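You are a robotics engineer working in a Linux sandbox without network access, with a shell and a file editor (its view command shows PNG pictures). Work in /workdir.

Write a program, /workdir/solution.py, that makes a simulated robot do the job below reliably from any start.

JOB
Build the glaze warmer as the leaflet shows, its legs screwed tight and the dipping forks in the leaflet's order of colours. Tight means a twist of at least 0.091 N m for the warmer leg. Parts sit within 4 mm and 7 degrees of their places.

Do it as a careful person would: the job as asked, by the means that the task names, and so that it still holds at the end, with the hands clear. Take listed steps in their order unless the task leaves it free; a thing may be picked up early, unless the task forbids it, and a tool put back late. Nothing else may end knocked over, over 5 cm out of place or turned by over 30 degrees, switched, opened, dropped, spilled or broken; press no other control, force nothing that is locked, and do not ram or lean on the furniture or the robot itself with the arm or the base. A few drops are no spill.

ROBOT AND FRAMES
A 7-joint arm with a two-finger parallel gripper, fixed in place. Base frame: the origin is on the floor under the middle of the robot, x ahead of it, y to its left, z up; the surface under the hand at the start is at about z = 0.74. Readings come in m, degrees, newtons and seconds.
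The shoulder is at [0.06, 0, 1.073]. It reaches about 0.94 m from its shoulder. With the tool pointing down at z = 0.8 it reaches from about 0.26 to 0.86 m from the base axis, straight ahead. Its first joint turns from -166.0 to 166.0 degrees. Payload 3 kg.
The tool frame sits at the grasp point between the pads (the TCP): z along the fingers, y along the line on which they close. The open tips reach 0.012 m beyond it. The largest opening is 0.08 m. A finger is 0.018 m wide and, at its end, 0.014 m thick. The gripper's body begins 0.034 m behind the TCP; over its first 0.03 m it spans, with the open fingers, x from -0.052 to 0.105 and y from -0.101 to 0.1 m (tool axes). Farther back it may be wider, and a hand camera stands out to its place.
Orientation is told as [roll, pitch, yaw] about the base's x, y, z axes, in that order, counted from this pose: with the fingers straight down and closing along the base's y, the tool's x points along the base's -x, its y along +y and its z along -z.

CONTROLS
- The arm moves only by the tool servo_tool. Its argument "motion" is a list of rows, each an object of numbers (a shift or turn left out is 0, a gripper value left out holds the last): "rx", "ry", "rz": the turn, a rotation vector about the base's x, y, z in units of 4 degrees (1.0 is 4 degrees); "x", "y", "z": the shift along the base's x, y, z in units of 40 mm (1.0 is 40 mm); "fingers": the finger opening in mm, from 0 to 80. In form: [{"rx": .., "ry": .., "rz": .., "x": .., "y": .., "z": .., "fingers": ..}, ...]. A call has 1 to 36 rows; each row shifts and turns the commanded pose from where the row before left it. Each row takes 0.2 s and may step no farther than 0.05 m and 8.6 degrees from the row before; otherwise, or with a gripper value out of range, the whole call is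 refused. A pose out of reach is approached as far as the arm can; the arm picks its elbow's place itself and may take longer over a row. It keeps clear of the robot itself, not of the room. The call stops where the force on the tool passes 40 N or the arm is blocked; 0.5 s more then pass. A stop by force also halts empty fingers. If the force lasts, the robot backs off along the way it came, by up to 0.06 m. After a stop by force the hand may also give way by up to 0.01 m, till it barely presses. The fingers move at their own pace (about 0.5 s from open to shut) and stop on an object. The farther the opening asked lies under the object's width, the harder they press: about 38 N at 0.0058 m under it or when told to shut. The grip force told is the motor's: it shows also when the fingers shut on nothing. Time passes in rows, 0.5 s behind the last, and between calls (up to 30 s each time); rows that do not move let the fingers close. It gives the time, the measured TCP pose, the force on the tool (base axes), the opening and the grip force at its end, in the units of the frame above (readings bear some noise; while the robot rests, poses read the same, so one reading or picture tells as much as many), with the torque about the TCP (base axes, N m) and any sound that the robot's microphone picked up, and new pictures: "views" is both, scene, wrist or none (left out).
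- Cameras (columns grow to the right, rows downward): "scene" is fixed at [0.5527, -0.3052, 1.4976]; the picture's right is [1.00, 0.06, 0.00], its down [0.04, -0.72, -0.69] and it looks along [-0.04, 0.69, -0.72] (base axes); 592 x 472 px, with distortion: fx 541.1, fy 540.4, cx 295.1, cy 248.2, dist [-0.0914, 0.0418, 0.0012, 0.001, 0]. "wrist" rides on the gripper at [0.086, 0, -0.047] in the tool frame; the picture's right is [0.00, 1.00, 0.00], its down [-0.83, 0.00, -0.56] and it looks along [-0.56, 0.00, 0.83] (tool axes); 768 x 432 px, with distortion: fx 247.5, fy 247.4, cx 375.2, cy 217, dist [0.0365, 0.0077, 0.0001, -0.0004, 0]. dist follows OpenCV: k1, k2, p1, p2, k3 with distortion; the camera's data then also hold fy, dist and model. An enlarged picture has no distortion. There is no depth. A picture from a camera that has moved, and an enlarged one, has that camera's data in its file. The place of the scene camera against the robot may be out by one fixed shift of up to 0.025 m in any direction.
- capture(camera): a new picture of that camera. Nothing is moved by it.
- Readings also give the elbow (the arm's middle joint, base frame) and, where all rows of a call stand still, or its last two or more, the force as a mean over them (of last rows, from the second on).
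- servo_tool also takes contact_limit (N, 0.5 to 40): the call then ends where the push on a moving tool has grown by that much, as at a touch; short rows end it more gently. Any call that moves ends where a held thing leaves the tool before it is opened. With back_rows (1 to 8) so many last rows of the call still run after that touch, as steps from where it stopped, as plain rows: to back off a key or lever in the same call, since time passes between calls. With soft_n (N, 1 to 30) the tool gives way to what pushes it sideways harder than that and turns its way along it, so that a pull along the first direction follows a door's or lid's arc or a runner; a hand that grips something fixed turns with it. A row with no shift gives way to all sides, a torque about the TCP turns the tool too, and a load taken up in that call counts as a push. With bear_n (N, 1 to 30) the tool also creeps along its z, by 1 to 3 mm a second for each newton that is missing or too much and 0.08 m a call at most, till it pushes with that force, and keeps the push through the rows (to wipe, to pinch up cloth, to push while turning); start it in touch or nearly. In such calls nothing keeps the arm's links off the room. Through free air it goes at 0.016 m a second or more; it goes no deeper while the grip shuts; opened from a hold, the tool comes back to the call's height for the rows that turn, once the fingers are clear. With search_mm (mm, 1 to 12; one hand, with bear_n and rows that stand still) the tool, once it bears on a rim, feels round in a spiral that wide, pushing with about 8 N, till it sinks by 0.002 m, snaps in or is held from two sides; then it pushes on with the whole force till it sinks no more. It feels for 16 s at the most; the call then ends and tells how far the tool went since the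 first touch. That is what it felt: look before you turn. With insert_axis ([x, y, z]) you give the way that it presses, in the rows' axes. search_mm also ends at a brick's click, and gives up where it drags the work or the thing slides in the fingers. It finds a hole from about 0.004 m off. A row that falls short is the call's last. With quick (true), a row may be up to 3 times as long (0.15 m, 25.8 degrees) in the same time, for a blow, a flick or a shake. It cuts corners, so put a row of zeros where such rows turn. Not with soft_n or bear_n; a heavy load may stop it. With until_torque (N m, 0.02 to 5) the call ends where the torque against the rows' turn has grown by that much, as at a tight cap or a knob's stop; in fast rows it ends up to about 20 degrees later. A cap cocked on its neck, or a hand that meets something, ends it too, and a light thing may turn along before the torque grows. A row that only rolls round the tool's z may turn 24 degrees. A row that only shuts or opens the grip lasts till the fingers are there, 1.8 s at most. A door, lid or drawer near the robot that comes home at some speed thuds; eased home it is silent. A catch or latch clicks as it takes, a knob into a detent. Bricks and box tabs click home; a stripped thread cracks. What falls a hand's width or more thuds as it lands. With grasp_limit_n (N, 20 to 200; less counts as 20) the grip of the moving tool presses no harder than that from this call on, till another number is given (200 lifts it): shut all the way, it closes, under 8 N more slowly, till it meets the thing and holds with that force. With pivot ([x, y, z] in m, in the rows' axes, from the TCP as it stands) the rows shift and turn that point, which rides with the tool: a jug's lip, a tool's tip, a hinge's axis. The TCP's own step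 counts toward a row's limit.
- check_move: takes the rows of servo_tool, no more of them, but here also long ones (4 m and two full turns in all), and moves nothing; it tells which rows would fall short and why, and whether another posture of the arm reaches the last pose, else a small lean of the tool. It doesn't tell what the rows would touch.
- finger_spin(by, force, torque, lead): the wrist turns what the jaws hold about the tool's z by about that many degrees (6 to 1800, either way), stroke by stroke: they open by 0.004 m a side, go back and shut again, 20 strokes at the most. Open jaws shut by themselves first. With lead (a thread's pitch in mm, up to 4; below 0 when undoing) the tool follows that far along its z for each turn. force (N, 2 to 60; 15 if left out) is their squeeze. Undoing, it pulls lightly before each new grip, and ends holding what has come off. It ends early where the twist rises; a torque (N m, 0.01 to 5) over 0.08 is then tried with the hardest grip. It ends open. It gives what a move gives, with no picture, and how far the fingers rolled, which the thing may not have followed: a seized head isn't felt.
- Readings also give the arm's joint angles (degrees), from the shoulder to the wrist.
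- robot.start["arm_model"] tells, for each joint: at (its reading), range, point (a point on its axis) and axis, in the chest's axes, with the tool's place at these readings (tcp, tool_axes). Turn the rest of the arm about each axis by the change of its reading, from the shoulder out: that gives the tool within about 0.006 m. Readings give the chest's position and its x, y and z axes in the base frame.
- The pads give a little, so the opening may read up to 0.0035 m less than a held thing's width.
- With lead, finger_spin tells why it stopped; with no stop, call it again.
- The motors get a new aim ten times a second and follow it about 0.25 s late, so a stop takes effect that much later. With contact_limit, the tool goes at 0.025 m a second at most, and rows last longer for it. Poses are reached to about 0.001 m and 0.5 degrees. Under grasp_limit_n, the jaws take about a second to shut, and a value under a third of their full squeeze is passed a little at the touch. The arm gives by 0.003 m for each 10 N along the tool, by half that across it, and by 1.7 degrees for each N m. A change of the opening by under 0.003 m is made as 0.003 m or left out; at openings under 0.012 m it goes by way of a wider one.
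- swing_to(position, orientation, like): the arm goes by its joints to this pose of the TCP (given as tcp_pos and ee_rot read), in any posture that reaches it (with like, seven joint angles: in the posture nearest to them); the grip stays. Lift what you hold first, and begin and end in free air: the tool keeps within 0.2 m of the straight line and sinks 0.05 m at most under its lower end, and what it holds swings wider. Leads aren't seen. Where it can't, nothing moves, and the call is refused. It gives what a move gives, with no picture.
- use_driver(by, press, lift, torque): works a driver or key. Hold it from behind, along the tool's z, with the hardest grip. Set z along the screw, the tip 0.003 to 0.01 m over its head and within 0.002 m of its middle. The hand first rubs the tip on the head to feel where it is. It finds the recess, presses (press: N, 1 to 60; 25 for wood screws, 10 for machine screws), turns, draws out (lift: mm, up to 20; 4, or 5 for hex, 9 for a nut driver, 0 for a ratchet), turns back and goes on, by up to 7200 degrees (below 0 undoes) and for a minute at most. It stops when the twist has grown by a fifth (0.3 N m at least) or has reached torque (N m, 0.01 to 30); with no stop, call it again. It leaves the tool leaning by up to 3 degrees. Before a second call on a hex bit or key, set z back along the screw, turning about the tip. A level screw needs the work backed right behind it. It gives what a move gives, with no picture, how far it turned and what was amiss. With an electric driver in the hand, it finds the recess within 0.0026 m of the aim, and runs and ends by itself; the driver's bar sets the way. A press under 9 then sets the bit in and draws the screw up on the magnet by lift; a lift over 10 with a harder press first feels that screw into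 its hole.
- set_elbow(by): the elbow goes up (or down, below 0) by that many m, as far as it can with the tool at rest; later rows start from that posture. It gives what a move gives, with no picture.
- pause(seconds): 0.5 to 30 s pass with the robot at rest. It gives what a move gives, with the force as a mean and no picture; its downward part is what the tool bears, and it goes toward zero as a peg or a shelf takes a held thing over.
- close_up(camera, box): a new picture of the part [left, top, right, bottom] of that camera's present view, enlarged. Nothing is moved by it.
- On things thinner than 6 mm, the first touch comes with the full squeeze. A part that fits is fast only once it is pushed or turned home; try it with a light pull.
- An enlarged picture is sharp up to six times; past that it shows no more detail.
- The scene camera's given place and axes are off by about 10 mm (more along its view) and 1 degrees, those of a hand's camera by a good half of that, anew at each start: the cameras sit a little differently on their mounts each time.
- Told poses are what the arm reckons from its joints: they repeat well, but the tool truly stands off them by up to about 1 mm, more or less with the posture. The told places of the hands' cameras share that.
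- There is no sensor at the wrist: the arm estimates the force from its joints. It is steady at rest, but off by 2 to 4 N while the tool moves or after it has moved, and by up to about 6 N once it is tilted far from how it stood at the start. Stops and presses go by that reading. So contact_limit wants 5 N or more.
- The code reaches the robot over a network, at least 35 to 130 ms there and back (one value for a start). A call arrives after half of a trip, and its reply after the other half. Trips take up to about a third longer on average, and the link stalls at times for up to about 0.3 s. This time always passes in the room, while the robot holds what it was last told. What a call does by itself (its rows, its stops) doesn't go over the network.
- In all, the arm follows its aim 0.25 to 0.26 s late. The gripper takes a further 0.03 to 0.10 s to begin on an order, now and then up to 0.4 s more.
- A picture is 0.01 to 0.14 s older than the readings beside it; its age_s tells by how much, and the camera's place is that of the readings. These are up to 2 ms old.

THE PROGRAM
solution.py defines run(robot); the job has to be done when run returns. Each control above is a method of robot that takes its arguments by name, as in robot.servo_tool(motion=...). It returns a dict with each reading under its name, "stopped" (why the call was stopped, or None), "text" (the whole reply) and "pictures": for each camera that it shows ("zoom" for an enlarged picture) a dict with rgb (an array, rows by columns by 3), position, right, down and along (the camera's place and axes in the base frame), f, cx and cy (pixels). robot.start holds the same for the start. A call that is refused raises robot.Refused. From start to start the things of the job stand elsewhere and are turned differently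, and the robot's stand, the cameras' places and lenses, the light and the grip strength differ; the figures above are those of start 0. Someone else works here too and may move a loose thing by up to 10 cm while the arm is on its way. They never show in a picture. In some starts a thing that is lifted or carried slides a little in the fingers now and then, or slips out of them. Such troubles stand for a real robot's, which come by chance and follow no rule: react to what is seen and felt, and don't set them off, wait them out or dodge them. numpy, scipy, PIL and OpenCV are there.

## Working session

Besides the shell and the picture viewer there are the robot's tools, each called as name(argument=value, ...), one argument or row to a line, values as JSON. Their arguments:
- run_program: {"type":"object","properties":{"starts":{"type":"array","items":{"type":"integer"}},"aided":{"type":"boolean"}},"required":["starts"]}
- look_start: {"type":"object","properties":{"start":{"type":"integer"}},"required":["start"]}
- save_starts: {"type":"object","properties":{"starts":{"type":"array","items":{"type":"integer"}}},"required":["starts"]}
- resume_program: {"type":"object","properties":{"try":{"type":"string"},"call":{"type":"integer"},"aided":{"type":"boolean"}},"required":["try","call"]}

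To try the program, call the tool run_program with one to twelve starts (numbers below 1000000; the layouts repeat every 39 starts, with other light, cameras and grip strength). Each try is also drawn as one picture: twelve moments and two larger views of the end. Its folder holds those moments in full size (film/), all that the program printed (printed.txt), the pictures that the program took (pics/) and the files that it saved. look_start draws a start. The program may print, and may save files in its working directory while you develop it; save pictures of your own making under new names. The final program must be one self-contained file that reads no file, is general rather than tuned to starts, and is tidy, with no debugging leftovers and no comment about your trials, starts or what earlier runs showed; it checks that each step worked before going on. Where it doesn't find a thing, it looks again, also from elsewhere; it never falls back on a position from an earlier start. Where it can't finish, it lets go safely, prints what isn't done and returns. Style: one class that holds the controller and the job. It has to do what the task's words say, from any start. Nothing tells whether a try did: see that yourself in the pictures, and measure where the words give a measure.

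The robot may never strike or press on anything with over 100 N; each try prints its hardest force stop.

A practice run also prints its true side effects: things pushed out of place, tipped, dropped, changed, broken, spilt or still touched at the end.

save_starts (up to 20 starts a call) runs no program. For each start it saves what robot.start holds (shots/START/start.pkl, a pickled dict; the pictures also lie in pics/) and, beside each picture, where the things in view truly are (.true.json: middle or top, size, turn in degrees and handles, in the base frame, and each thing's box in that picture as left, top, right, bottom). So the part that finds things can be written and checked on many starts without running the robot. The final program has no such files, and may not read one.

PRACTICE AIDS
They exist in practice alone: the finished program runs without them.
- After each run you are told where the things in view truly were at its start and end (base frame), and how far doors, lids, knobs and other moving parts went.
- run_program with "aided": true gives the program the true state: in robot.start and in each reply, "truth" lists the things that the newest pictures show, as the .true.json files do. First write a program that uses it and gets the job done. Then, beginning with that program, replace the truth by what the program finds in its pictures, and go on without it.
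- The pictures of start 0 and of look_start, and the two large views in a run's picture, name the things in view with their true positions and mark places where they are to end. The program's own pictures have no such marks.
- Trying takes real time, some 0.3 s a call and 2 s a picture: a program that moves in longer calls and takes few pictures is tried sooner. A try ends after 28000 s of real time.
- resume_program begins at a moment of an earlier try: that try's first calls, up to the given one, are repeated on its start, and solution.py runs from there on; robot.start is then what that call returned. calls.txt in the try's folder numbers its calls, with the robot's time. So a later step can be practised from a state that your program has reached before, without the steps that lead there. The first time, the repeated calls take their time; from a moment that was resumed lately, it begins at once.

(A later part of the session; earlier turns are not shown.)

run_program(
  starts=[146,147,148,149,150,151,152,153,154,156,157,158],
)

```text
start 146: the program ran to its end; ended at 1063 s after 391 calls; force stops 0; side effects: none; picture: runs/038_start146/film.png
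truly, at the start (base frame, m): warmer base middle [0.535, 0.259, 0.758], turned 136.0 degrees; candle holder middle [0.383, 0.43, 0.759], turned 138.0 degrees; tealight middle [0.355, 0.482, 0.758], turned -44.0 degrees; wind screen middle [0.313, 0.605, 0.766], turned -165.0 degrees; top plate middle [0.446, 0.554, 0.766], turned -44.0 degrees; glaze pot middle [0.914, 0.162, 0.775], turned -62.0 degrees; glaze pot lid middle [0.582, 0.415, 0.765], turned -151.0 degrees; dip cup middle [0.805, 0.063, 0.767], turned -7.0 degrees; dip cup middle [0.771, 0.231, 0.767], turned 122.0 degrees; blue dipping fork middle [0.701, 0.033, 0.811], turned -44.0 degrees; green dipping fork middle [0.637, 0.096, 0.811], turned -44.0 degrees; yellow dipping fork middle [0.733, 0.002, 0.811], turned -44.0 degrees; pink dipping fork middle [0.669, 0.065, 0.811], turned -44.0 degrees; warmer leg middle [0.25, 0.473, 0.798], turned -44.0 degrees; warmer leg middle [0.282, 0.441, 0.798], turned -44.0 degrees; warmer leg middle [0.314, 0.41, 0.798], turned -44.0 degrees
truly, at the end (base frame, m): warmer base middle [0.533, 0.259, 0.758], turned 135.0 degrees; wind screen middle [0.573, 0.22, 0.782], turned 150.0 degrees; top plate middle [0.559, 0.233, 0.829], turned 135.0 degrees; glaze pot middle [0.59, 0.202, 0.842], turned 135.0 degrees; glaze pot lid middle [0.573, 0.22, 0.877], turned -166.0 degrees; dip cup middle [0.446, 0.297, 0.776], turned 98.0 degrees; dip cup middle [0.493, 0.346, 0.776], turned -142.0 degrees; blue dipping fork middle [0.546, 0.304, 0.83], turned 0.0 degrees; green dipping fork middle [0.526, 0.285, 0.83], turned -10.0 degrees; yellow dipping fork middle [0.508, 0.265, 0.83], turned -20.0 degrees; pink dipping fork middle [0.488, 0.245, 0.83], turned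 -9.0 degrees; warmer leg middle [0.511, 0.22, 0.799], turned -3.0 degrees; warmer leg middle [0.572, 0.281, 0.799], turned -45.0 degrees; warmer leg middle [0.572, 0.159, 0.799], turned -136.0 degrees; warmer leg middle [0.633, 0.22, 0.799], turned -53.0 degrees; beech work board middle [0.568, 0.316, 0.745], turned -44.0 degrees
#261 detour pot | #378 doubt cup 0.93 4 | #380 doubt pot 0.64 5 | #380 doubt pot 0.81 6

start 147: the program ran to its end; ended at 972 s after 371 calls; force stops 0; side effects: none; picture: runs/038_start147/film.png
truly, at the start (base frame, m): warmer base middle [0.533, 0.272, 0.758], turned -45.0 degrees; candle holder middle [0.431, 0.414, 0.759], turned -73.0 degrees; tealight middle [0.363, 0.481, 0.758], turned -45.0 degrees; wind screen middle [0.305, 0.596, 0.766], turned 11.0 degrees; top plate middle [0.456, 0.551, 0.766], turned -45.0 degrees; glaze pot middle [0.801, 0.214, 0.775], turned 143.0 degrees; glaze pot lid middle [0.657, 0.397, 0.765], turned -19.0 degrees; dip cup middle [0.913, 0.152, 0.767], turned -129.0 degrees; dip cup middle [0.743, 0.108, 0.767], turned -76.0 degrees; blue dipping fork middle [0.699, 0.025, 0.811], turned -45.0 degrees; green dipping fork middle [0.636, 0.089, 0.811], turned -45.0 degrees; yellow dipping fork middle [0.731, -0.007, 0.811], turned -45.0 degrees; pink dipping fork middle [0.668, 0.057, 0.811], turned -45.0 degrees; warmer leg middle [0.258, 0.474, 0.798], turned -45.0 degrees; warmer leg middle [0.289, 0.442, 0.798], turned -45.0 degrees; warmer leg middle [0.321, 0.41, 0.798], turned -45.0 degrees
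truly, at the end (base frame, m): warmer base middle [0.533, 0.272, 0.758], turned -46.0 degrees; wind screen middle [0.496, 0.312, 0.782], turned -15.0 degrees; top plate middle [0.508, 0.298, 0.829], turned -46.0 degrees; glaze pot middle [0.477, 0.33, 0.842], turned -45.0 degrees; glaze pot lid middle [0.495, 0.312, 0.877], turned -5.0 degrees; dip cup middle [0.621, 0.231, 0.776], turned -164.0 degrees; dip cup middle [0.572, 0.184, 0.776], turned -121.0 degrees; blue dipping fork middle [0.519, 0.226, 0.83], turned 8.0 degrees; green dipping fork middle [0.538, 0.246, 0.83], turned -21.0 degrees; yellow dipping fork middle [0.559, 0.265, 0.83], turned -21.0 degrees; pink dipping fork middle [0.579, 0.284, 0.83], turned -10.0 degrees; warmer leg middle [0.434, 0.312, 0.799], turned 17.0 degrees; warmer leg middle [0.496, 0.372, 0.799], turned -16.0 degrees; warmer leg middle [0.494, 0.251, 0.799], turned -27.0 degrees; warmer leg middle [0.556, 0.311, 0.799], turned -27.0 degrees; beech work board middle [0.573, 0.311, 0.745], turned -45.0 degrees
#229 detour cup | #270 pot slid [-1. -2. -0.] [-0.  1. -3.] sh0.84 lift 97 way 298

start 148: the program ran to its end; ended at 927 s after 364 calls; force stops 0; side effects: none; picture: runs/038_start148/film.png
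truly, at the start (base frame, m): warmer base middle [0.499, 0.456, 0.758], turned -45.0 degrees; candle holder middle [0.377, 0.598, 0.759], turned 38.0 degrees; tealight middle [0.343, 0.685, 0.758], turned 136.0 degrees; wind screen middle [0.25, 0.759, 0.766], turned 159.0 degrees; top plate middle [0.419, 0.734, 0.766], turned -45.0 degrees; glaze pot middle [0.775, 0.383, 0.775], turned 106.0 degrees; glaze pot lid middle [0.659, 0.52, 0.765], turned 161.0 degrees; dip cup middle [0.675, 0.336, 0.767], turned -45.0 degrees; dip cup middle [0.709, 0.263, 0.767], turned -38.0 degrees; blue dipping fork middle [0.666, 0.21, 0.811], turned -45.0 degrees; green dipping fork middle [0.603, 0.274, 0.811], turned -45.0 degrees; yellow dipping fork middle [0.698, 0.179, 0.811], turned -45.0 degrees; pink dipping fork middle [0.635, 0.242, 0.811], turned -45.0 degrees; warmer leg middle [0.221, 0.656, 0.798], turned -45.0 degrees; warmer leg middle [0.253, 0.624, 0.798], turned -45.0 degrees; warmer leg middle [0.285, 0.592, 0.798], turned -45.0 degrees
truly, at the end (base frame, m): warmer base middle [0.498, 0.455, 0.758], turned -45.0 degrees; wind screen middle [0.459, 0.494, 0.782], turned 124.0 degrees; top plate middle [0.472, 0.48, 0.829], turned -46.0 degrees; glaze pot middle [0.442, 0.513, 0.842], turned -46.0 degrees; glaze pot lid middle [0.459, 0.494, 0.877], turned 163.0 degrees; dip cup middle [0.538, 0.367, 0.776], turned 170.0 degrees; dip cup middle [0.587, 0.417, 0.776], turned -63.0 degrees; blue dipping fork middle [0.482, 0.408, 0.83], turned -1.0 degrees; green dipping fork middle [0.503, 0.427, 0.83], turned 0.0 degrees; yellow dipping fork middle [0.523, 0.447, 0.83], turned -20.0 degrees; pink dipping fork middle [0.543, 0.467, 0.83], turned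 -22.0 degrees; warmer leg middle [0.398, 0.494, 0.799], turned 11.0 degrees; warmer leg middle [0.459, 0.555, 0.799], turned -3.0 degrees; warmer leg middle [0.46, 0.433, 0.799], turned -14.0 degrees; warmer leg middle [0.52, 0.494, 0.799], turned -13.0 degrees; beech work board middle [0.537, 0.495, 0.745], turned -45.0 degrees
#157 holder slid [-1.  0.  3.] [0. 1. 0.] sh0.96 lift 30 way 130 | #289 blue fork slid [-0.  0. 11.] [ 0. -0.  0.] sh0.96 lift 78 way 1

start 149: the program ran to its end; ended at 1002 s after 390 calls; force stops 0; side effects: none; picture: runs/038_start149/film.png
truly, at the start (base frame, m): warmer base middle [0.552, 0.375, 0.758], turned -46.0 degrees; candle holder middle [0.438, 0.529, 0.759], turned -46.0 degrees; tealight middle [0.376, 0.564, 0.758], turned 13.0 degrees; wind screen middle [0.322, 0.699, 0.766], turned 49.0 degrees; top plate middle [0.477, 0.654, 0.766], turned -46.0 degrees; glaze pot middle [0.854, 0.285, 0.775], turned 105.0 degrees; glaze pot lid middle [0.674, 0.452, 0.765], turned 116.0 degrees; dip cup middle [0.743, 0.22, 0.767], turned -25.0 degrees; dip cup middle [0.836, 0.123, 0.767], turned -137.0 degrees; blue dipping fork middle [0.716, 0.126, 0.811], turned -46.0 degrees; green dipping fork middle [0.653, 0.191, 0.811], turned -46.0 degrees; yellow dipping fork middle [0.747, 0.094, 0.811], turned -46.0 degrees; pink dipping fork middle [0.684, 0.159, 0.811], turned -46.0 degrees; warmer leg middle [0.278, 0.579, 0.798], turned -46.0 degrees; warmer leg middle [0.309, 0.547, 0.798], turned -46.0 degrees; warmer leg middle [0.34, 0.515, 0.798], turned -46.0 degrees
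truly, at the end (base frame, m): warmer base middle [0.552, 0.374, 0.758], turned -46.0 degrees; top plate middle [0.527, 0.399, 0.829], turned -46.0 degrees; glaze pot middle [0.496, 0.431, 0.842], turned -46.0 degrees; glaze pot lid middle [0.514, 0.414, 0.877], turned -62.0 degrees; dip cup middle [0.591, 0.285, 0.776], turned -121.0 degrees; dip cup middle [0.638, 0.334, 0.776], turned 57.0 degrees; blue dipping fork middle [0.539, 0.327, 0.83], turned 7.0 degrees; green dipping fork middle [0.558, 0.348, 0.83], turned -2.0 degrees; yellow dipping fork middle [0.579, 0.366, 0.83], turned -21.0 degrees; pink dipping fork middle [0.598, 0.387, 0.83], turned -11.0 degrees; warmer leg middle [0.453, 0.414, 0.799], turned 19.0 degrees; warmer leg middle [0.513, 0.352, 0.799], turned -17.0 degrees; warmer leg middle [0.574, 0.413, 0.799], turned -19.0 degrees; beech work board middle [0.592, 0.413, 0.745], turned -46.0 degrees; fork block middle [0.7, 0.143, 0.781], turned -46.0 degrees; leg block middle [0.326, 0.531, 0.758], turned -46.0 degrees
#246 detour pot | #283 lid is not where it was (lift 0 way 0)

start 150: the program ran to its end; ended at 973 s after 380 calls; force stops 0; side effects: none; picture: runs/038_start150/film.png
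truly, at the start (base frame, m): warmer base middle [0.499, 0.449, 0.758], turned -46.0 degrees; candle holder middle [0.386, 0.604, 0.759], turned -46.0 degrees; tealight middle [0.332, 0.66, 0.758], turned -46.0 degrees; wind screen middle [0.294, 0.784, 0.766], turned -69.0 degrees; top plate middle [0.426, 0.729, 0.766], turned -46.0 degrees; glaze pot middle [0.868, 0.328, 0.775], turned 152.0 degrees; glaze pot lid middle [0.628, 0.514, 0.765], turned 32.0 degrees; dip cup middle [0.792, 0.255, 0.767], turned -146.0 degrees; dip cup middle [0.709, 0.391, 0.767], turned 34.0 degrees; blue dipping fork middle [0.66, 0.199, 0.811], turned -46.0 degrees; green dipping fork middle [0.598, 0.264, 0.811], turned -46.0 degrees; yellow dipping fork middle [0.691, 0.166, 0.811], turned -46.0 degrees; pink dipping fork middle [0.629, 0.232, 0.811], turned -46.0 degrees; warmer leg middle [0.226, 0.656, 0.798], turned -46.0 degrees; warmer leg middle [0.257, 0.623, 0.798], turned -46.0 degrees; warmer leg middle [0.288, 0.59, 0.798], turned -46.0 degrees
truly, at the end (base frame, m): warmer base middle [0.496, 0.447, 0.758], turned -46.0 degrees; top plate middle [0.47, 0.473, 0.829], turned -46.0 degrees; glaze pot middle [0.441, 0.505, 0.842], turned -46.0 degrees; glaze pot lid middle [0.458, 0.486, 0.877], turned 25.0 degrees; dip cup middle [0.584, 0.405, 0.776], turned 28.0 degrees; dip cup middle [0.535, 0.358, 0.776], turned -22.0 degrees; blue dipping fork middle [0.481, 0.4, 0.83], turned 6.0 degrees; green dipping fork middle [0.501, 0.42, 0.83], turned 7.0 degrees; yellow dipping fork middle [0.521, 0.439, 0.83], turned -13.0 degrees; pink dipping fork middle [0.541, 0.459, 0.83], turned -24.0 degrees; warmer leg middle [0.397, 0.487, 0.799], turned 9.0 degrees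; warmer leg middle [0.459, 0.547, 0.799], turned -8.0 degrees; warmer leg middle [0.457, 0.425, 0.799], turned -17.0 degrees; warmer leg middle [0.518, 0.485, 0.799], turned -13.0 degrees; beech work board middle [0.539, 0.487, 0.745], turned -46.0 degrees; fork block middle [0.645, 0.216, 0.781], turned -46.0 degrees
#251 detour pot

start 151: the program ran to its end; ended at 930 s after 361 calls; force stops 0; side effects: none; picture: runs/038_start151/film.png
truly, at the start (base frame, m): warmer base middle [0.461, 0.348, 0.758], turned -46.0 degrees; candle holder middle [0.346, 0.501, 0.759], turned -46.0 degrees; tealight middle [0.282, 0.701, 0.758], turned -60.0 degrees; wind screen middle [0.21, 0.644, 0.766], turned 59.0 degrees; top plate middle [0.384, 0.627, 0.766], turned -46.0 degrees; glaze pot middle [0.765, 0.26, 0.775], turned 162.0 degrees; glaze pot lid middle [0.607, 0.449, 0.765], turned -27.0 degrees; dip cup middle [0.611, 0.227, 0.767], turned -13.0 degrees; dip cup middle [0.733, 0.127, 0.767], turned 146.0 degrees; blue dipping fork middle [0.626, 0.1, 0.811], turned -46.0 degrees; green dipping fork middle [0.563, 0.165, 0.811], turned -46.0 degrees; yellow dipping fork middle [0.657, 0.068, 0.811], turned -46.0 degrees; pink dipping fork middle [0.594, 0.132, 0.811], turned -46.0 degrees; warmer leg middle [0.185, 0.551, 0.798], turned -46.0 degrees; warmer leg middle [0.217, 0.518, 0.798], turned -46.0 degrees; warmer leg middle [0.248, 0.486, 0.798], turned -46.0 degrees
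truly, at the end (base frame, m): warmer base middle [0.458, 0.346, 0.758], turned -45.0 degrees; wind screen middle [0.42, 0.384, 0.782], turned 24.0 degrees; top plate middle [0.434, 0.372, 0.829], turned -45.0 degrees; glaze pot middle [0.402, 0.403, 0.842], turned -45.0 degrees; glaze pot lid middle [0.419, 0.386, 0.877], turned -22.0 degrees; dip cup middle [0.498, 0.259, 0.776], turned -68.0 degrees; dip cup middle [0.546, 0.306, 0.776], turned 152.0 degrees; blue dipping fork middle [0.445, 0.3, 0.83], turned 0.0 degrees; green dipping fork middle [0.465, 0.32, 0.83], turned -10.0 degrees; yellow dipping fork middle [0.484, 0.34, 0.83], turned -19.0 degrees; pink dipping fork middle [0.505, 0.359, 0.83], turned -9.0 degrees; warmer leg middle [0.359, 0.385, 0.799], turned 9.0 degrees; warmer leg middle [0.419, 0.446, 0.799], turned -8.0 degrees; warmer leg middle [0.419, 0.324, 0.799], turned -20.0 degrees; warmer leg middle [0.48, 0.385, 0.799], turned -15.0 degrees; beech work board middle [0.5, 0.386, 0.745], turned -46.0 degrees

start 152: the program ran to its end; ended at 940 s after 357 calls; force stops 0; side effects: none; picture: runs/038_start152/film.png
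truly, at the start (base frame, m): warmer base middle [0.499, 0.244, 0.758], turned -45.0 degrees; candle holder middle [0.35, 0.445, 0.759], turned -172.0 degrees; tealight middle [0.315, 0.581, 0.758], turned -102.0 degrees; wind screen middle [0.269, 0.509, 0.766], turned -45.0 degrees; top plate middle [0.419, 0.522, 0.766], turned -45.0 degrees; glaze pot middle [0.802, 0.145, 0.775], turned -45.0 degrees; glaze pot lid middle [0.622, 0.367, 0.765], turned -84.0 degrees; dip cup middle [0.675, 0.124, 0.767], turned -45.0 degrees; dip cup middle [0.723, 0.057, 0.767], turned 110.0 degrees; blue dipping fork middle [0.666, -0.002, 0.811], turned -45.0 degrees; green dipping fork middle [0.603, 0.062, 0.811], turned -45.0 degrees; yellow dipping fork middle [0.698, -0.034, 0.811], turned -45.0 degrees; pink dipping fork middle [0.635, 0.03, 0.811], turned -45.0 degrees; warmer leg middle [0.221, 0.444, 0.798], turned -45.0 degrees; warmer leg middle [0.253, 0.412, 0.798], turned -45.0 degrees; warmer leg middle [0.285, 0.38, 0.798], turned -45.0 degrees
truly, at the end (base frame, m): warmer base middle [0.496, 0.242, 0.758], turned -44.0 degrees; top plate middle [0.47, 0.268, 0.829], turned -44.0 degrees; glaze pot middle [0.439, 0.3, 0.842], turned -44.0 degrees; glaze pot lid middle [0.457, 0.282, 0.877], turned -69.0 degrees; dip cup middle [0.537, 0.155, 0.776], turned 160.0 degrees; dip cup middle [0.585, 0.204, 0.776], turned 95.0 degrees; blue dipping fork middle [0.483, 0.196, 0.83], turned 0.0 degrees; green dipping fork middle [0.502, 0.217, 0.83], turned -20.0 degrees; yellow dipping fork middle [0.522, 0.236, 0.83], turned -20.0 degrees; pink dipping fork middle [0.542, 0.256, 0.83], turned 0.0 degrees; warmer leg middle [0.396, 0.28, 0.799], turned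 -6.0 degrees; warmer leg middle [0.457, 0.22, 0.799], turned -29.0 degrees; warmer leg middle [0.518, 0.281, 0.799], turned -43.0 degrees; beech work board middle [0.538, 0.283, 0.745], turned -45.0 degrees; fork block middle [0.651, 0.014, 0.781], turned -45.0 degrees; leg block middle [0.269, 0.396, 0.758], turned -45.0 degrees

start 153: the program ran to its end; ended at 1000 s after 398 calls; force stops 0; side effects: none; picture: runs/038_start153/film.png
truly, at the start (base frame, m): warmer base middle [0.571, 0.384, 0.758], turned -47.0 degrees; candle holder middle [0.429, 0.557, 0.759], turned -93.0 degrees; tealight middle [0.402, 0.626, 0.758], turned -131.0 degrees; wind screen middle [0.33, 0.682, 0.766], turned -134.0 degrees; top plate middle [0.503, 0.665, 0.766], turned -47.0 degrees; glaze pot middle [0.885, 0.265, 0.775], turned 110.0 degrees; glaze pot lid middle [0.733, 0.462, 0.765], turned -67.0 degrees; dip cup middle [0.73, 0.237, 0.767], turned -110.0 degrees; dip cup middle [0.845, 0.15, 0.767], turned 67.0 degrees; blue dipping fork middle [0.729, 0.132, 0.811], turned -47.0 degrees; green dipping fork middle [0.668, 0.198, 0.811], turned -47.0 degrees; yellow dipping fork middle [0.759, 0.099, 0.811], turned -47.0 degrees; pink dipping fork middle [0.698, 0.165, 0.811], turned -47.0 degrees; warmer leg middle [0.302, 0.596, 0.798], turned -47.0 degrees; warmer leg middle [0.333, 0.562, 0.798], turned -47.0 degrees; warmer leg middle [0.363, 0.529, 0.798], turned -47.0 degrees
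truly, at the end (base frame, m): warmer base middle [0.57, 0.383, 0.758], turned -47.0 degrees; top plate middle [0.545, 0.41, 0.829], turned -47.0 degrees; glaze pot middle [0.515, 0.442, 0.842], turned -47.0 degrees; glaze pot lid middle [0.532, 0.423, 0.877], turned -74.0 degrees; dip cup middle [0.607, 0.293, 0.776], turned 153.0 degrees; dip cup middle [0.655, 0.341, 0.776], turned -111.0 degrees; blue dipping fork middle [0.554, 0.338, 0.83], turned 5.0 degrees; green dipping fork middle [0.574, 0.357, 0.83], turned -6.0 degrees; yellow dipping fork middle [0.595, 0.375, 0.83], turned -25.0 degrees; pink dipping fork middle [0.616, 0.394, 0.83], turned -15.0 degrees; warmer leg middle [0.472, 0.426, 0.799], turned 13.0 degrees; warmer leg middle [0.535, 0.485, 0.799], turned -12.0 degrees; warmer leg middle [0.531, 0.363, 0.799], turned -24.0 degrees; warmer leg middle [0.594, 0.421, 0.799], turned -24.0 degrees; beech work board middle [0.612, 0.421, 0.745], turned -47.0 degrees; fork block middle [0.714, 0.148, 0.781], turned -47.0 degrees
#93 leg slid [ 1. -1. 10.] [ 0. -0.  0.] sh0.98 lift 17 way 2 | #189 screen slipped out of the fingers (lift 107 way 0) | #268 detour pot

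start 154: the program ran to its end; ended at 987 s after 374 calls; force stops 0; side effects: none; picture: runs/038_start154/film.png
truly, at the start (base frame, m): warmer base middle [0.561, 0.301, 0.758], turned -46.0 degrees; candle holder middle [0.393, 0.505, 0.759], turned 106.0 degrees; tealight middle [0.3, 0.577, 0.758], turned 35.0 degrees; wind screen middle [0.341, 0.641, 0.766], turned -72.0 degrees; top plate middle [0.486, 0.58, 0.766], turned -46.0 degrees; glaze pot middle [0.929, 0.187, 0.775], turned -69.0 degrees; glaze pot lid middle [0.622, 0.465, 0.765], turned 141.0 degrees; dip cup middle [0.701, 0.178, 0.767], turned 16.0 degrees; dip cup middle [0.774, 0.113, 0.767], turned -6.0 degrees; blue dipping fork middle [0.723, 0.052, 0.811], turned -46.0 degrees; green dipping fork middle [0.661, 0.117, 0.811], turned -46.0 degrees; yellow dipping fork middle [0.754, 0.019, 0.811], turned -46.0 degrees; pink dipping fork middle [0.692, 0.084, 0.811], turned -46.0 degrees; warmer leg middle [0.287, 0.506, 0.798], turned -46.0 degrees; warmer leg middle [0.318, 0.474, 0.798], turned -46.0 degrees; warmer leg middle [0.349, 0.441, 0.798], turned -46.0 degrees
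truly, at the end (base frame, m): warmer base middle [0.559, 0.3, 0.758], turned -46.0 degrees; top plate middle [0.534, 0.326, 0.829], turned -47.0 degrees; glaze pot middle [0.504, 0.359, 0.842], turned -46.0 degrees; glaze pot lid middle [0.522, 0.339, 0.877], turned 84.0 degrees; dip cup middle [0.596, 0.212, 0.776], turned -81.0 degrees; dip cup middle [0.647, 0.258, 0.776], turned -22.0 degrees; blue dipping fork middle [0.545, 0.254, 0.83], turned 6.0 degrees; green dipping fork middle [0.565, 0.273, 0.83], turned -14.0 degrees; yellow dipping fork middle [0.585, 0.293, 0.83], turned -23.0 degrees; pink dipping fork middle [0.606, 0.312, 0.83], turned -13.0 degrees; warmer leg middle [0.461, 0.341, 0.799], turned 8.0 degrees; warmer leg middle [0.52, 0.279, 0.799], turned -27.0 degrees; warmer leg middle [0.582, 0.338, 0.799], turned -27.0 degrees; beech work board middle [0.6, 0.339, 0.745], turned -46.0 degrees; fork block middle [0.708, 0.068, 0.781], turned -46.0 degrees; leg block middle [0.334, 0.458, 0.758], turned -46.0 degrees
#241 detour pot

start 156: the program ran to its end; ended at 952 s after 372 calls; force stops 0; side effects: none; picture: runs/038_start156/film.png
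truly, at the start (base frame, m): warmer base middle [0.499, 0.315, 0.758], turned -45.0 degrees; candle holder middle [0.382, 0.467, 0.759], turned -45.0 degrees; tealight middle [0.247, 0.596, 0.758], turned 162.0 degrees; wind screen middle [0.304, 0.683, 0.766], turned 21.0 degrees; top plate middle [0.419, 0.593, 0.766], turned -45.0 degrees; glaze pot middle [0.795, 0.229, 0.775], turned -35.0 degrees; glaze pot lid middle [0.651, 0.349, 0.765], turned 73.0 degrees; dip cup middle [0.652, 0.195, 0.767], turned -74.0 degrees; dip cup middle [0.746, 0.124, 0.767], turned -45.0 degrees; blue dipping fork middle [0.666, 0.069, 0.811], turned -45.0 degrees; green dipping fork middle [0.603, 0.133, 0.811], turned -45.0 degrees; yellow dipping fork middle [0.698, 0.037, 0.811], turned -45.0 degrees; pink dipping fork middle [0.635, 0.101, 0.811], turned -45.0 degrees; warmer leg middle [0.221, 0.514, 0.798], turned -45.0 degrees; warmer leg middle [0.253, 0.483, 0.798], turned -45.0 degrees; warmer leg middle [0.285, 0.451, 0.798], turned -45.0 degrees
truly, at the end (base frame, m): warmer base middle [0.497, 0.314, 0.758], turned -45.0 degrees; wind screen middle [0.457, 0.353, 0.782], turned -4.0 degrees; top plate middle [0.472, 0.34, 0.829], turned -45.0 degrees; glaze pot middle [0.441, 0.372, 0.842], turned -44.0 degrees; glaze pot lid middle [0.458, 0.354, 0.877], turned 77.0 degrees; dip cup middle [0.537, 0.227, 0.776], turned -129.0 degrees; dip cup middle [0.585, 0.275, 0.776], turned -59.0 degrees; blue dipping fork middle [0.483, 0.269, 0.83], turned -1.0 degrees; green dipping fork middle [0.503, 0.287, 0.83], turned -11.0 degrees; yellow dipping fork middle [0.522, 0.307, 0.83], turned -10.0 degrees; pink dipping fork middle [0.542, 0.327, 0.83], turned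 -9.0 degrees; warmer leg middle [0.397, 0.352, 0.799], turned 18.0 degrees; warmer leg middle [0.458, 0.413, 0.799], turned -15.0 degrees; warmer leg middle [0.459, 0.292, 0.799], turned -23.0 degrees; warmer leg middle [0.519, 0.353, 0.799], turned -21.0 degrees; beech work board middle [0.538, 0.353, 0.745], turned -45.0 degrees
#150 holder is not where it was (lift 0 way 0)

start 157: the program ran to its end; ended at 984 s after 368 calls; force stops 0; side effects: none; picture: runs/038_start157/film.png
truly, at the start (base frame, m): warmer base middle [0.481, 0.389, 0.758], turned 132.0 degrees; candle holder middle [0.296, 0.723, 0.759], turned 1.0 degrees; tealight middle [0.305, 0.616, 0.758], turned -64.0 degrees; wind screen middle [0.234, 0.668, 0.766], turned -147.0 degrees; top plate middle [0.419, 0.663, 0.766], turned -45.0 degrees; glaze pot middle [0.748, 0.37, 0.775], turned -53.0 degrees; glaze pot lid middle [0.614, 0.506, 0.765], turned -70.0 degrees; dip cup middle [0.674, 0.244, 0.767], turned -121.0 degrees; dip cup middle [0.844, 0.228, 0.767], turned 160.0 degrees; blue dipping fork middle [0.666, 0.14, 0.811], turned -45.0 degrees; green dipping fork middle [0.603, 0.203, 0.811], turned -45.0 degrees; yellow dipping fork middle [0.698, 0.108, 0.811], turned -45.0 degrees; pink dipping fork middle [0.635, 0.171, 0.811], turned -45.0 degrees; warmer leg middle [0.221, 0.585, 0.798], turned -45.0 degrees; warmer leg middle [0.253, 0.553, 0.798], turned -45.0 degrees; warmer leg middle [0.285, 0.521, 0.798], turned -45.0 degrees
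truly, at the end (base frame, m): warmer base middle [0.48, 0.387, 0.758], turned 132.0 degrees; wind screen middle [0.516, 0.345, 0.782], turned 175.0 degrees; top plate middle [0.503, 0.36, 0.829], turned 132.0 degrees; glaze pot middle [0.532, 0.328, 0.842], turned 132.0 degrees; glaze pot lid middle [0.514, 0.346, 0.877], turned -67.0 degrees; dip cup middle [0.444, 0.477, 0.776], turned 1.0 degrees; dip cup middle [0.393, 0.432, 0.776], turned 132.0 degrees; blue dipping fork middle [0.495, 0.432, 0.83], turned -4.0 degrees; green dipping fork middle [0.474, 0.413, 0.83], turned -4.0 degrees; yellow dipping fork middle [0.453, 0.394, 0.83], turned -12.0 degrees; pink dipping fork middle [0.432, 0.375, 0.83], turned -23.0 degrees; warmer leg middle [0.456, 0.35, 0.799], turned 15.0 degrees; warmer leg middle [0.52, 0.407, 0.799], turned -33.0 degrees; warmer leg middle [0.513, 0.286, 0.799], turned -27.0 degrees; warmer leg middle [0.577, 0.343, 0.799], turned -42.0 degrees; beech work board middle [0.537, 0.424, 0.745], turned -45.0 degrees
#219 cup slid [-1. -1.  0.] [ 0. -1. -0.] sh0.70 lift 107 way 2 | #357 doubt pot 0.50 3 | #357 doubt pot 0.85 6

start 158: the program ran to its end; ended at 937 s after 354 calls; force stops 0; side effects: none; picture: runs/038_start158/film.png
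truly, at the start (base frame, m): warmer base middle [0.53, 0.343, 0.758], turned -48.0 degrees; candle holder middle [0.402, 0.51, 0.759], turned 125.0 degrees; tealight middle [0.368, 0.558, 0.758], turned -48.0 degrees; wind screen middle [0.33, 0.683, 0.766], turned 26.0 degrees; top plate middle [0.463, 0.624, 0.766], turned -48.0 degrees; glaze pot middle [0.816, 0.248, 0.775], turned 55.0 degrees; glaze pot lid middle [0.606, 0.472, 0.765], turned 146.0 degrees; dip cup middle [0.671, 0.21, 0.767], turned -28.0 degrees; dip cup middle [0.826, 0.117, 0.767], turned -45.0 degrees; blue dipping fork middle [0.687, 0.089, 0.811], turned -48.0 degrees; green dipping fork middle [0.626, 0.156, 0.811], turned -48.0 degrees; yellow dipping fork middle [0.717, 0.056, 0.811], turned -48.0 degrees; pink dipping fork middle [0.656, 0.123, 0.811], turned -48.0 degrees; warmer leg middle [0.262, 0.555, 0.798], turned -48.0 degrees; warmer leg middle [0.293, 0.522, 0.798], turned -48.0 degrees; warmer leg middle [0.323, 0.489, 0.798], turned -48.0 degrees
truly, at the end (base frame, m): warmer base middle [0.53, 0.342, 0.758], turned -47.0 degrees; wind screen middle [0.492, 0.382, 0.782], turned -2.0 degrees; top plate middle [0.506, 0.368, 0.829], turned -47.0 degrees; glaze pot middle [0.476, 0.4, 0.842], turned -47.0 degrees; glaze pot lid middle [0.493, 0.381, 0.877], turned -12.0 degrees; dip cup middle [0.566, 0.253, 0.776], turned -86.0 degrees; dip cup middle [0.617, 0.298, 0.776], turned 138.0 degrees; blue dipping fork middle [0.514, 0.295, 0.83], turned 4.0 degrees; green dipping fork middle [0.535, 0.315, 0.83], turned -6.0 degrees; yellow dipping fork middle [0.555, 0.333, 0.83], turned -14.0 degrees; pink dipping fork middle [0.576, 0.352, 0.83], turned -15.0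 degrees; warmer leg middle [0.432, 0.384, 0.799], turned 15.0 degrees; warmer leg middle [0.49, 0.321, 0.799], turned -22.0 degrees; warmer leg middle [0.553, 0.38, 0.799], turned -27.0 degrees; beech work board middle [0.571, 0.38, 0.745], turned -48.0 degrees; fork block middle [0.672, 0.106, 0.781], turned -48.0 degrees
```

```bash
cd /workdir; cp -r dev/p?_*.py /tmp/; mkdir -p dev/bak9; cp dev/p?_*.py dev/bak9/; for d in runs/038_*; do echo "$d: $(grep -c 'torque asked' $d/log.txt) $(grep -h 'CONFIRM holder\|CONFIRM tealight' $d/log.txt | sed 's/  CONFIRM //; s/dyaw.*misfit/mf/' | tr '\n' '|') $(tail -1 $d/printed.txt | cut -c1-50)"; done; grep -h "Trying\|built\|Stopped" runs/038_*/log.txt | sort | uniq -c
```

```text
runs/038_start146: 8 holder share 0.89 off [0.09 0.13 0.25] lean 0.2 mf 0.4|tealight share 1.00 off [-0.67 -0.18 -0.43] lean 0.1 mf 0.8| #261 detour pot | #378 doubt cup 0.93 4 | #380 dou
runs/038_start147: 8 holder share 0.96 off [-0.27  0.19 -0.27] lean 0.0 mf 0.4|tealight share 1.00 off [-0.03 -0.02 -0.33] lean 0.1 mf 0.4| #229 detour cup | #270 pot slid [-1. -2. -0.] [-0.
runs/038_start148: 8 holder share 0.97 off [-0.19 -0.17  0.65] lean 0.1 mf 0.7|tealight share 1.00 off [-0.14 -0.23 -0.05] lean 0.1 mf 0.3| #157 holder slid [-1.  0.  3.] [0. 1. 0.] sh0.96 l
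runs/038_start149: 8 holder share 0.97 off [ 0.39 -0.12 -0.22] lean 0.1 mf 0.5|tealight share 1.00 off [-0.59 -0.1  -0.43] lean 0.0 mf 0.7| #246 detour pot | #283 lid is not where it was (li
runs/038_start150: 8 holder share 0.94 off [-0.54  0.26  0.06] lean 0.2 mf 0.6|tealight share 1.00 off [-0.71 -0.45 -0.01] lean 0.1 mf 0.9| #251 detour pot
runs/038_start151: 8 holder share 0.97 off [ 0.24 -1.29  0.23] lean 0.1 mf 1.4|tealight share 1.00 off [-0.28  0.52 -0.22] lean 0.0 mf 0.6| 
runs/038_start152: 8 holder share 0.95 off [ 0.48 -0.16 -0.08] lean 0.0 mf 0.5|tealight share 1.00 off [ 0.2  -0.72 -0.33] lean 0.1 mf 0.8| 
runs/038_start153: 8 holder share 0.98 off [-0.31 -0.45 -0.72] lean 0.2 mf 1.0|tealight share 1.00 off [-0.29 -0.11 -1.35] lean 0.2 mf 1.4| #93 leg slid [ 1. -1. 10.] [ 0. -0.  0.] sh0.98 li
runs/038_start154: 8 holder share 0.96 off [-0.08 -0.71  0.44] lean 0.1 mf 0.9|tealight share 1.00 off [-0.4  -0.18  0.1 ] lean 0.1 mf 0.5| #241 detour pot
runs/038_start156: 8 holder share 0.98 off [-0.52  0.26  0.04] lean 0.1 mf 0.6|tealight share 1.00 off [-0.81  0.12 -0.35] lean 0.1 mf 0.9| #150 holder is not where it was (lift 0 way 0)
runs/038_start157: 8 holder share 0.96 off [ 0.1  -0.56  0.11] lean 0.1 mf 0.6|tealight share 1.00 off [-0.08 -0.18 -0.28] lean 0.1 mf 0.4| #219 cup slid [-1. -1.  0.] [ 0. -1. -0.] sh0.70 l
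runs/038_start158: 8 holder share 0.98 off [-0.78  0.18  0.22] lean 0.1 mf 0.8|tealight share 1.00 off [0.71 0.7  0.02] lean 0.1 mf 1.0| 
     12 The glaze warmer is built.
      1 Trying again, as the holder is not where it was.
      1 Trying again, as the lid is not where it was.
      1 Trying again, as the screen slipped out of the fingers.
```

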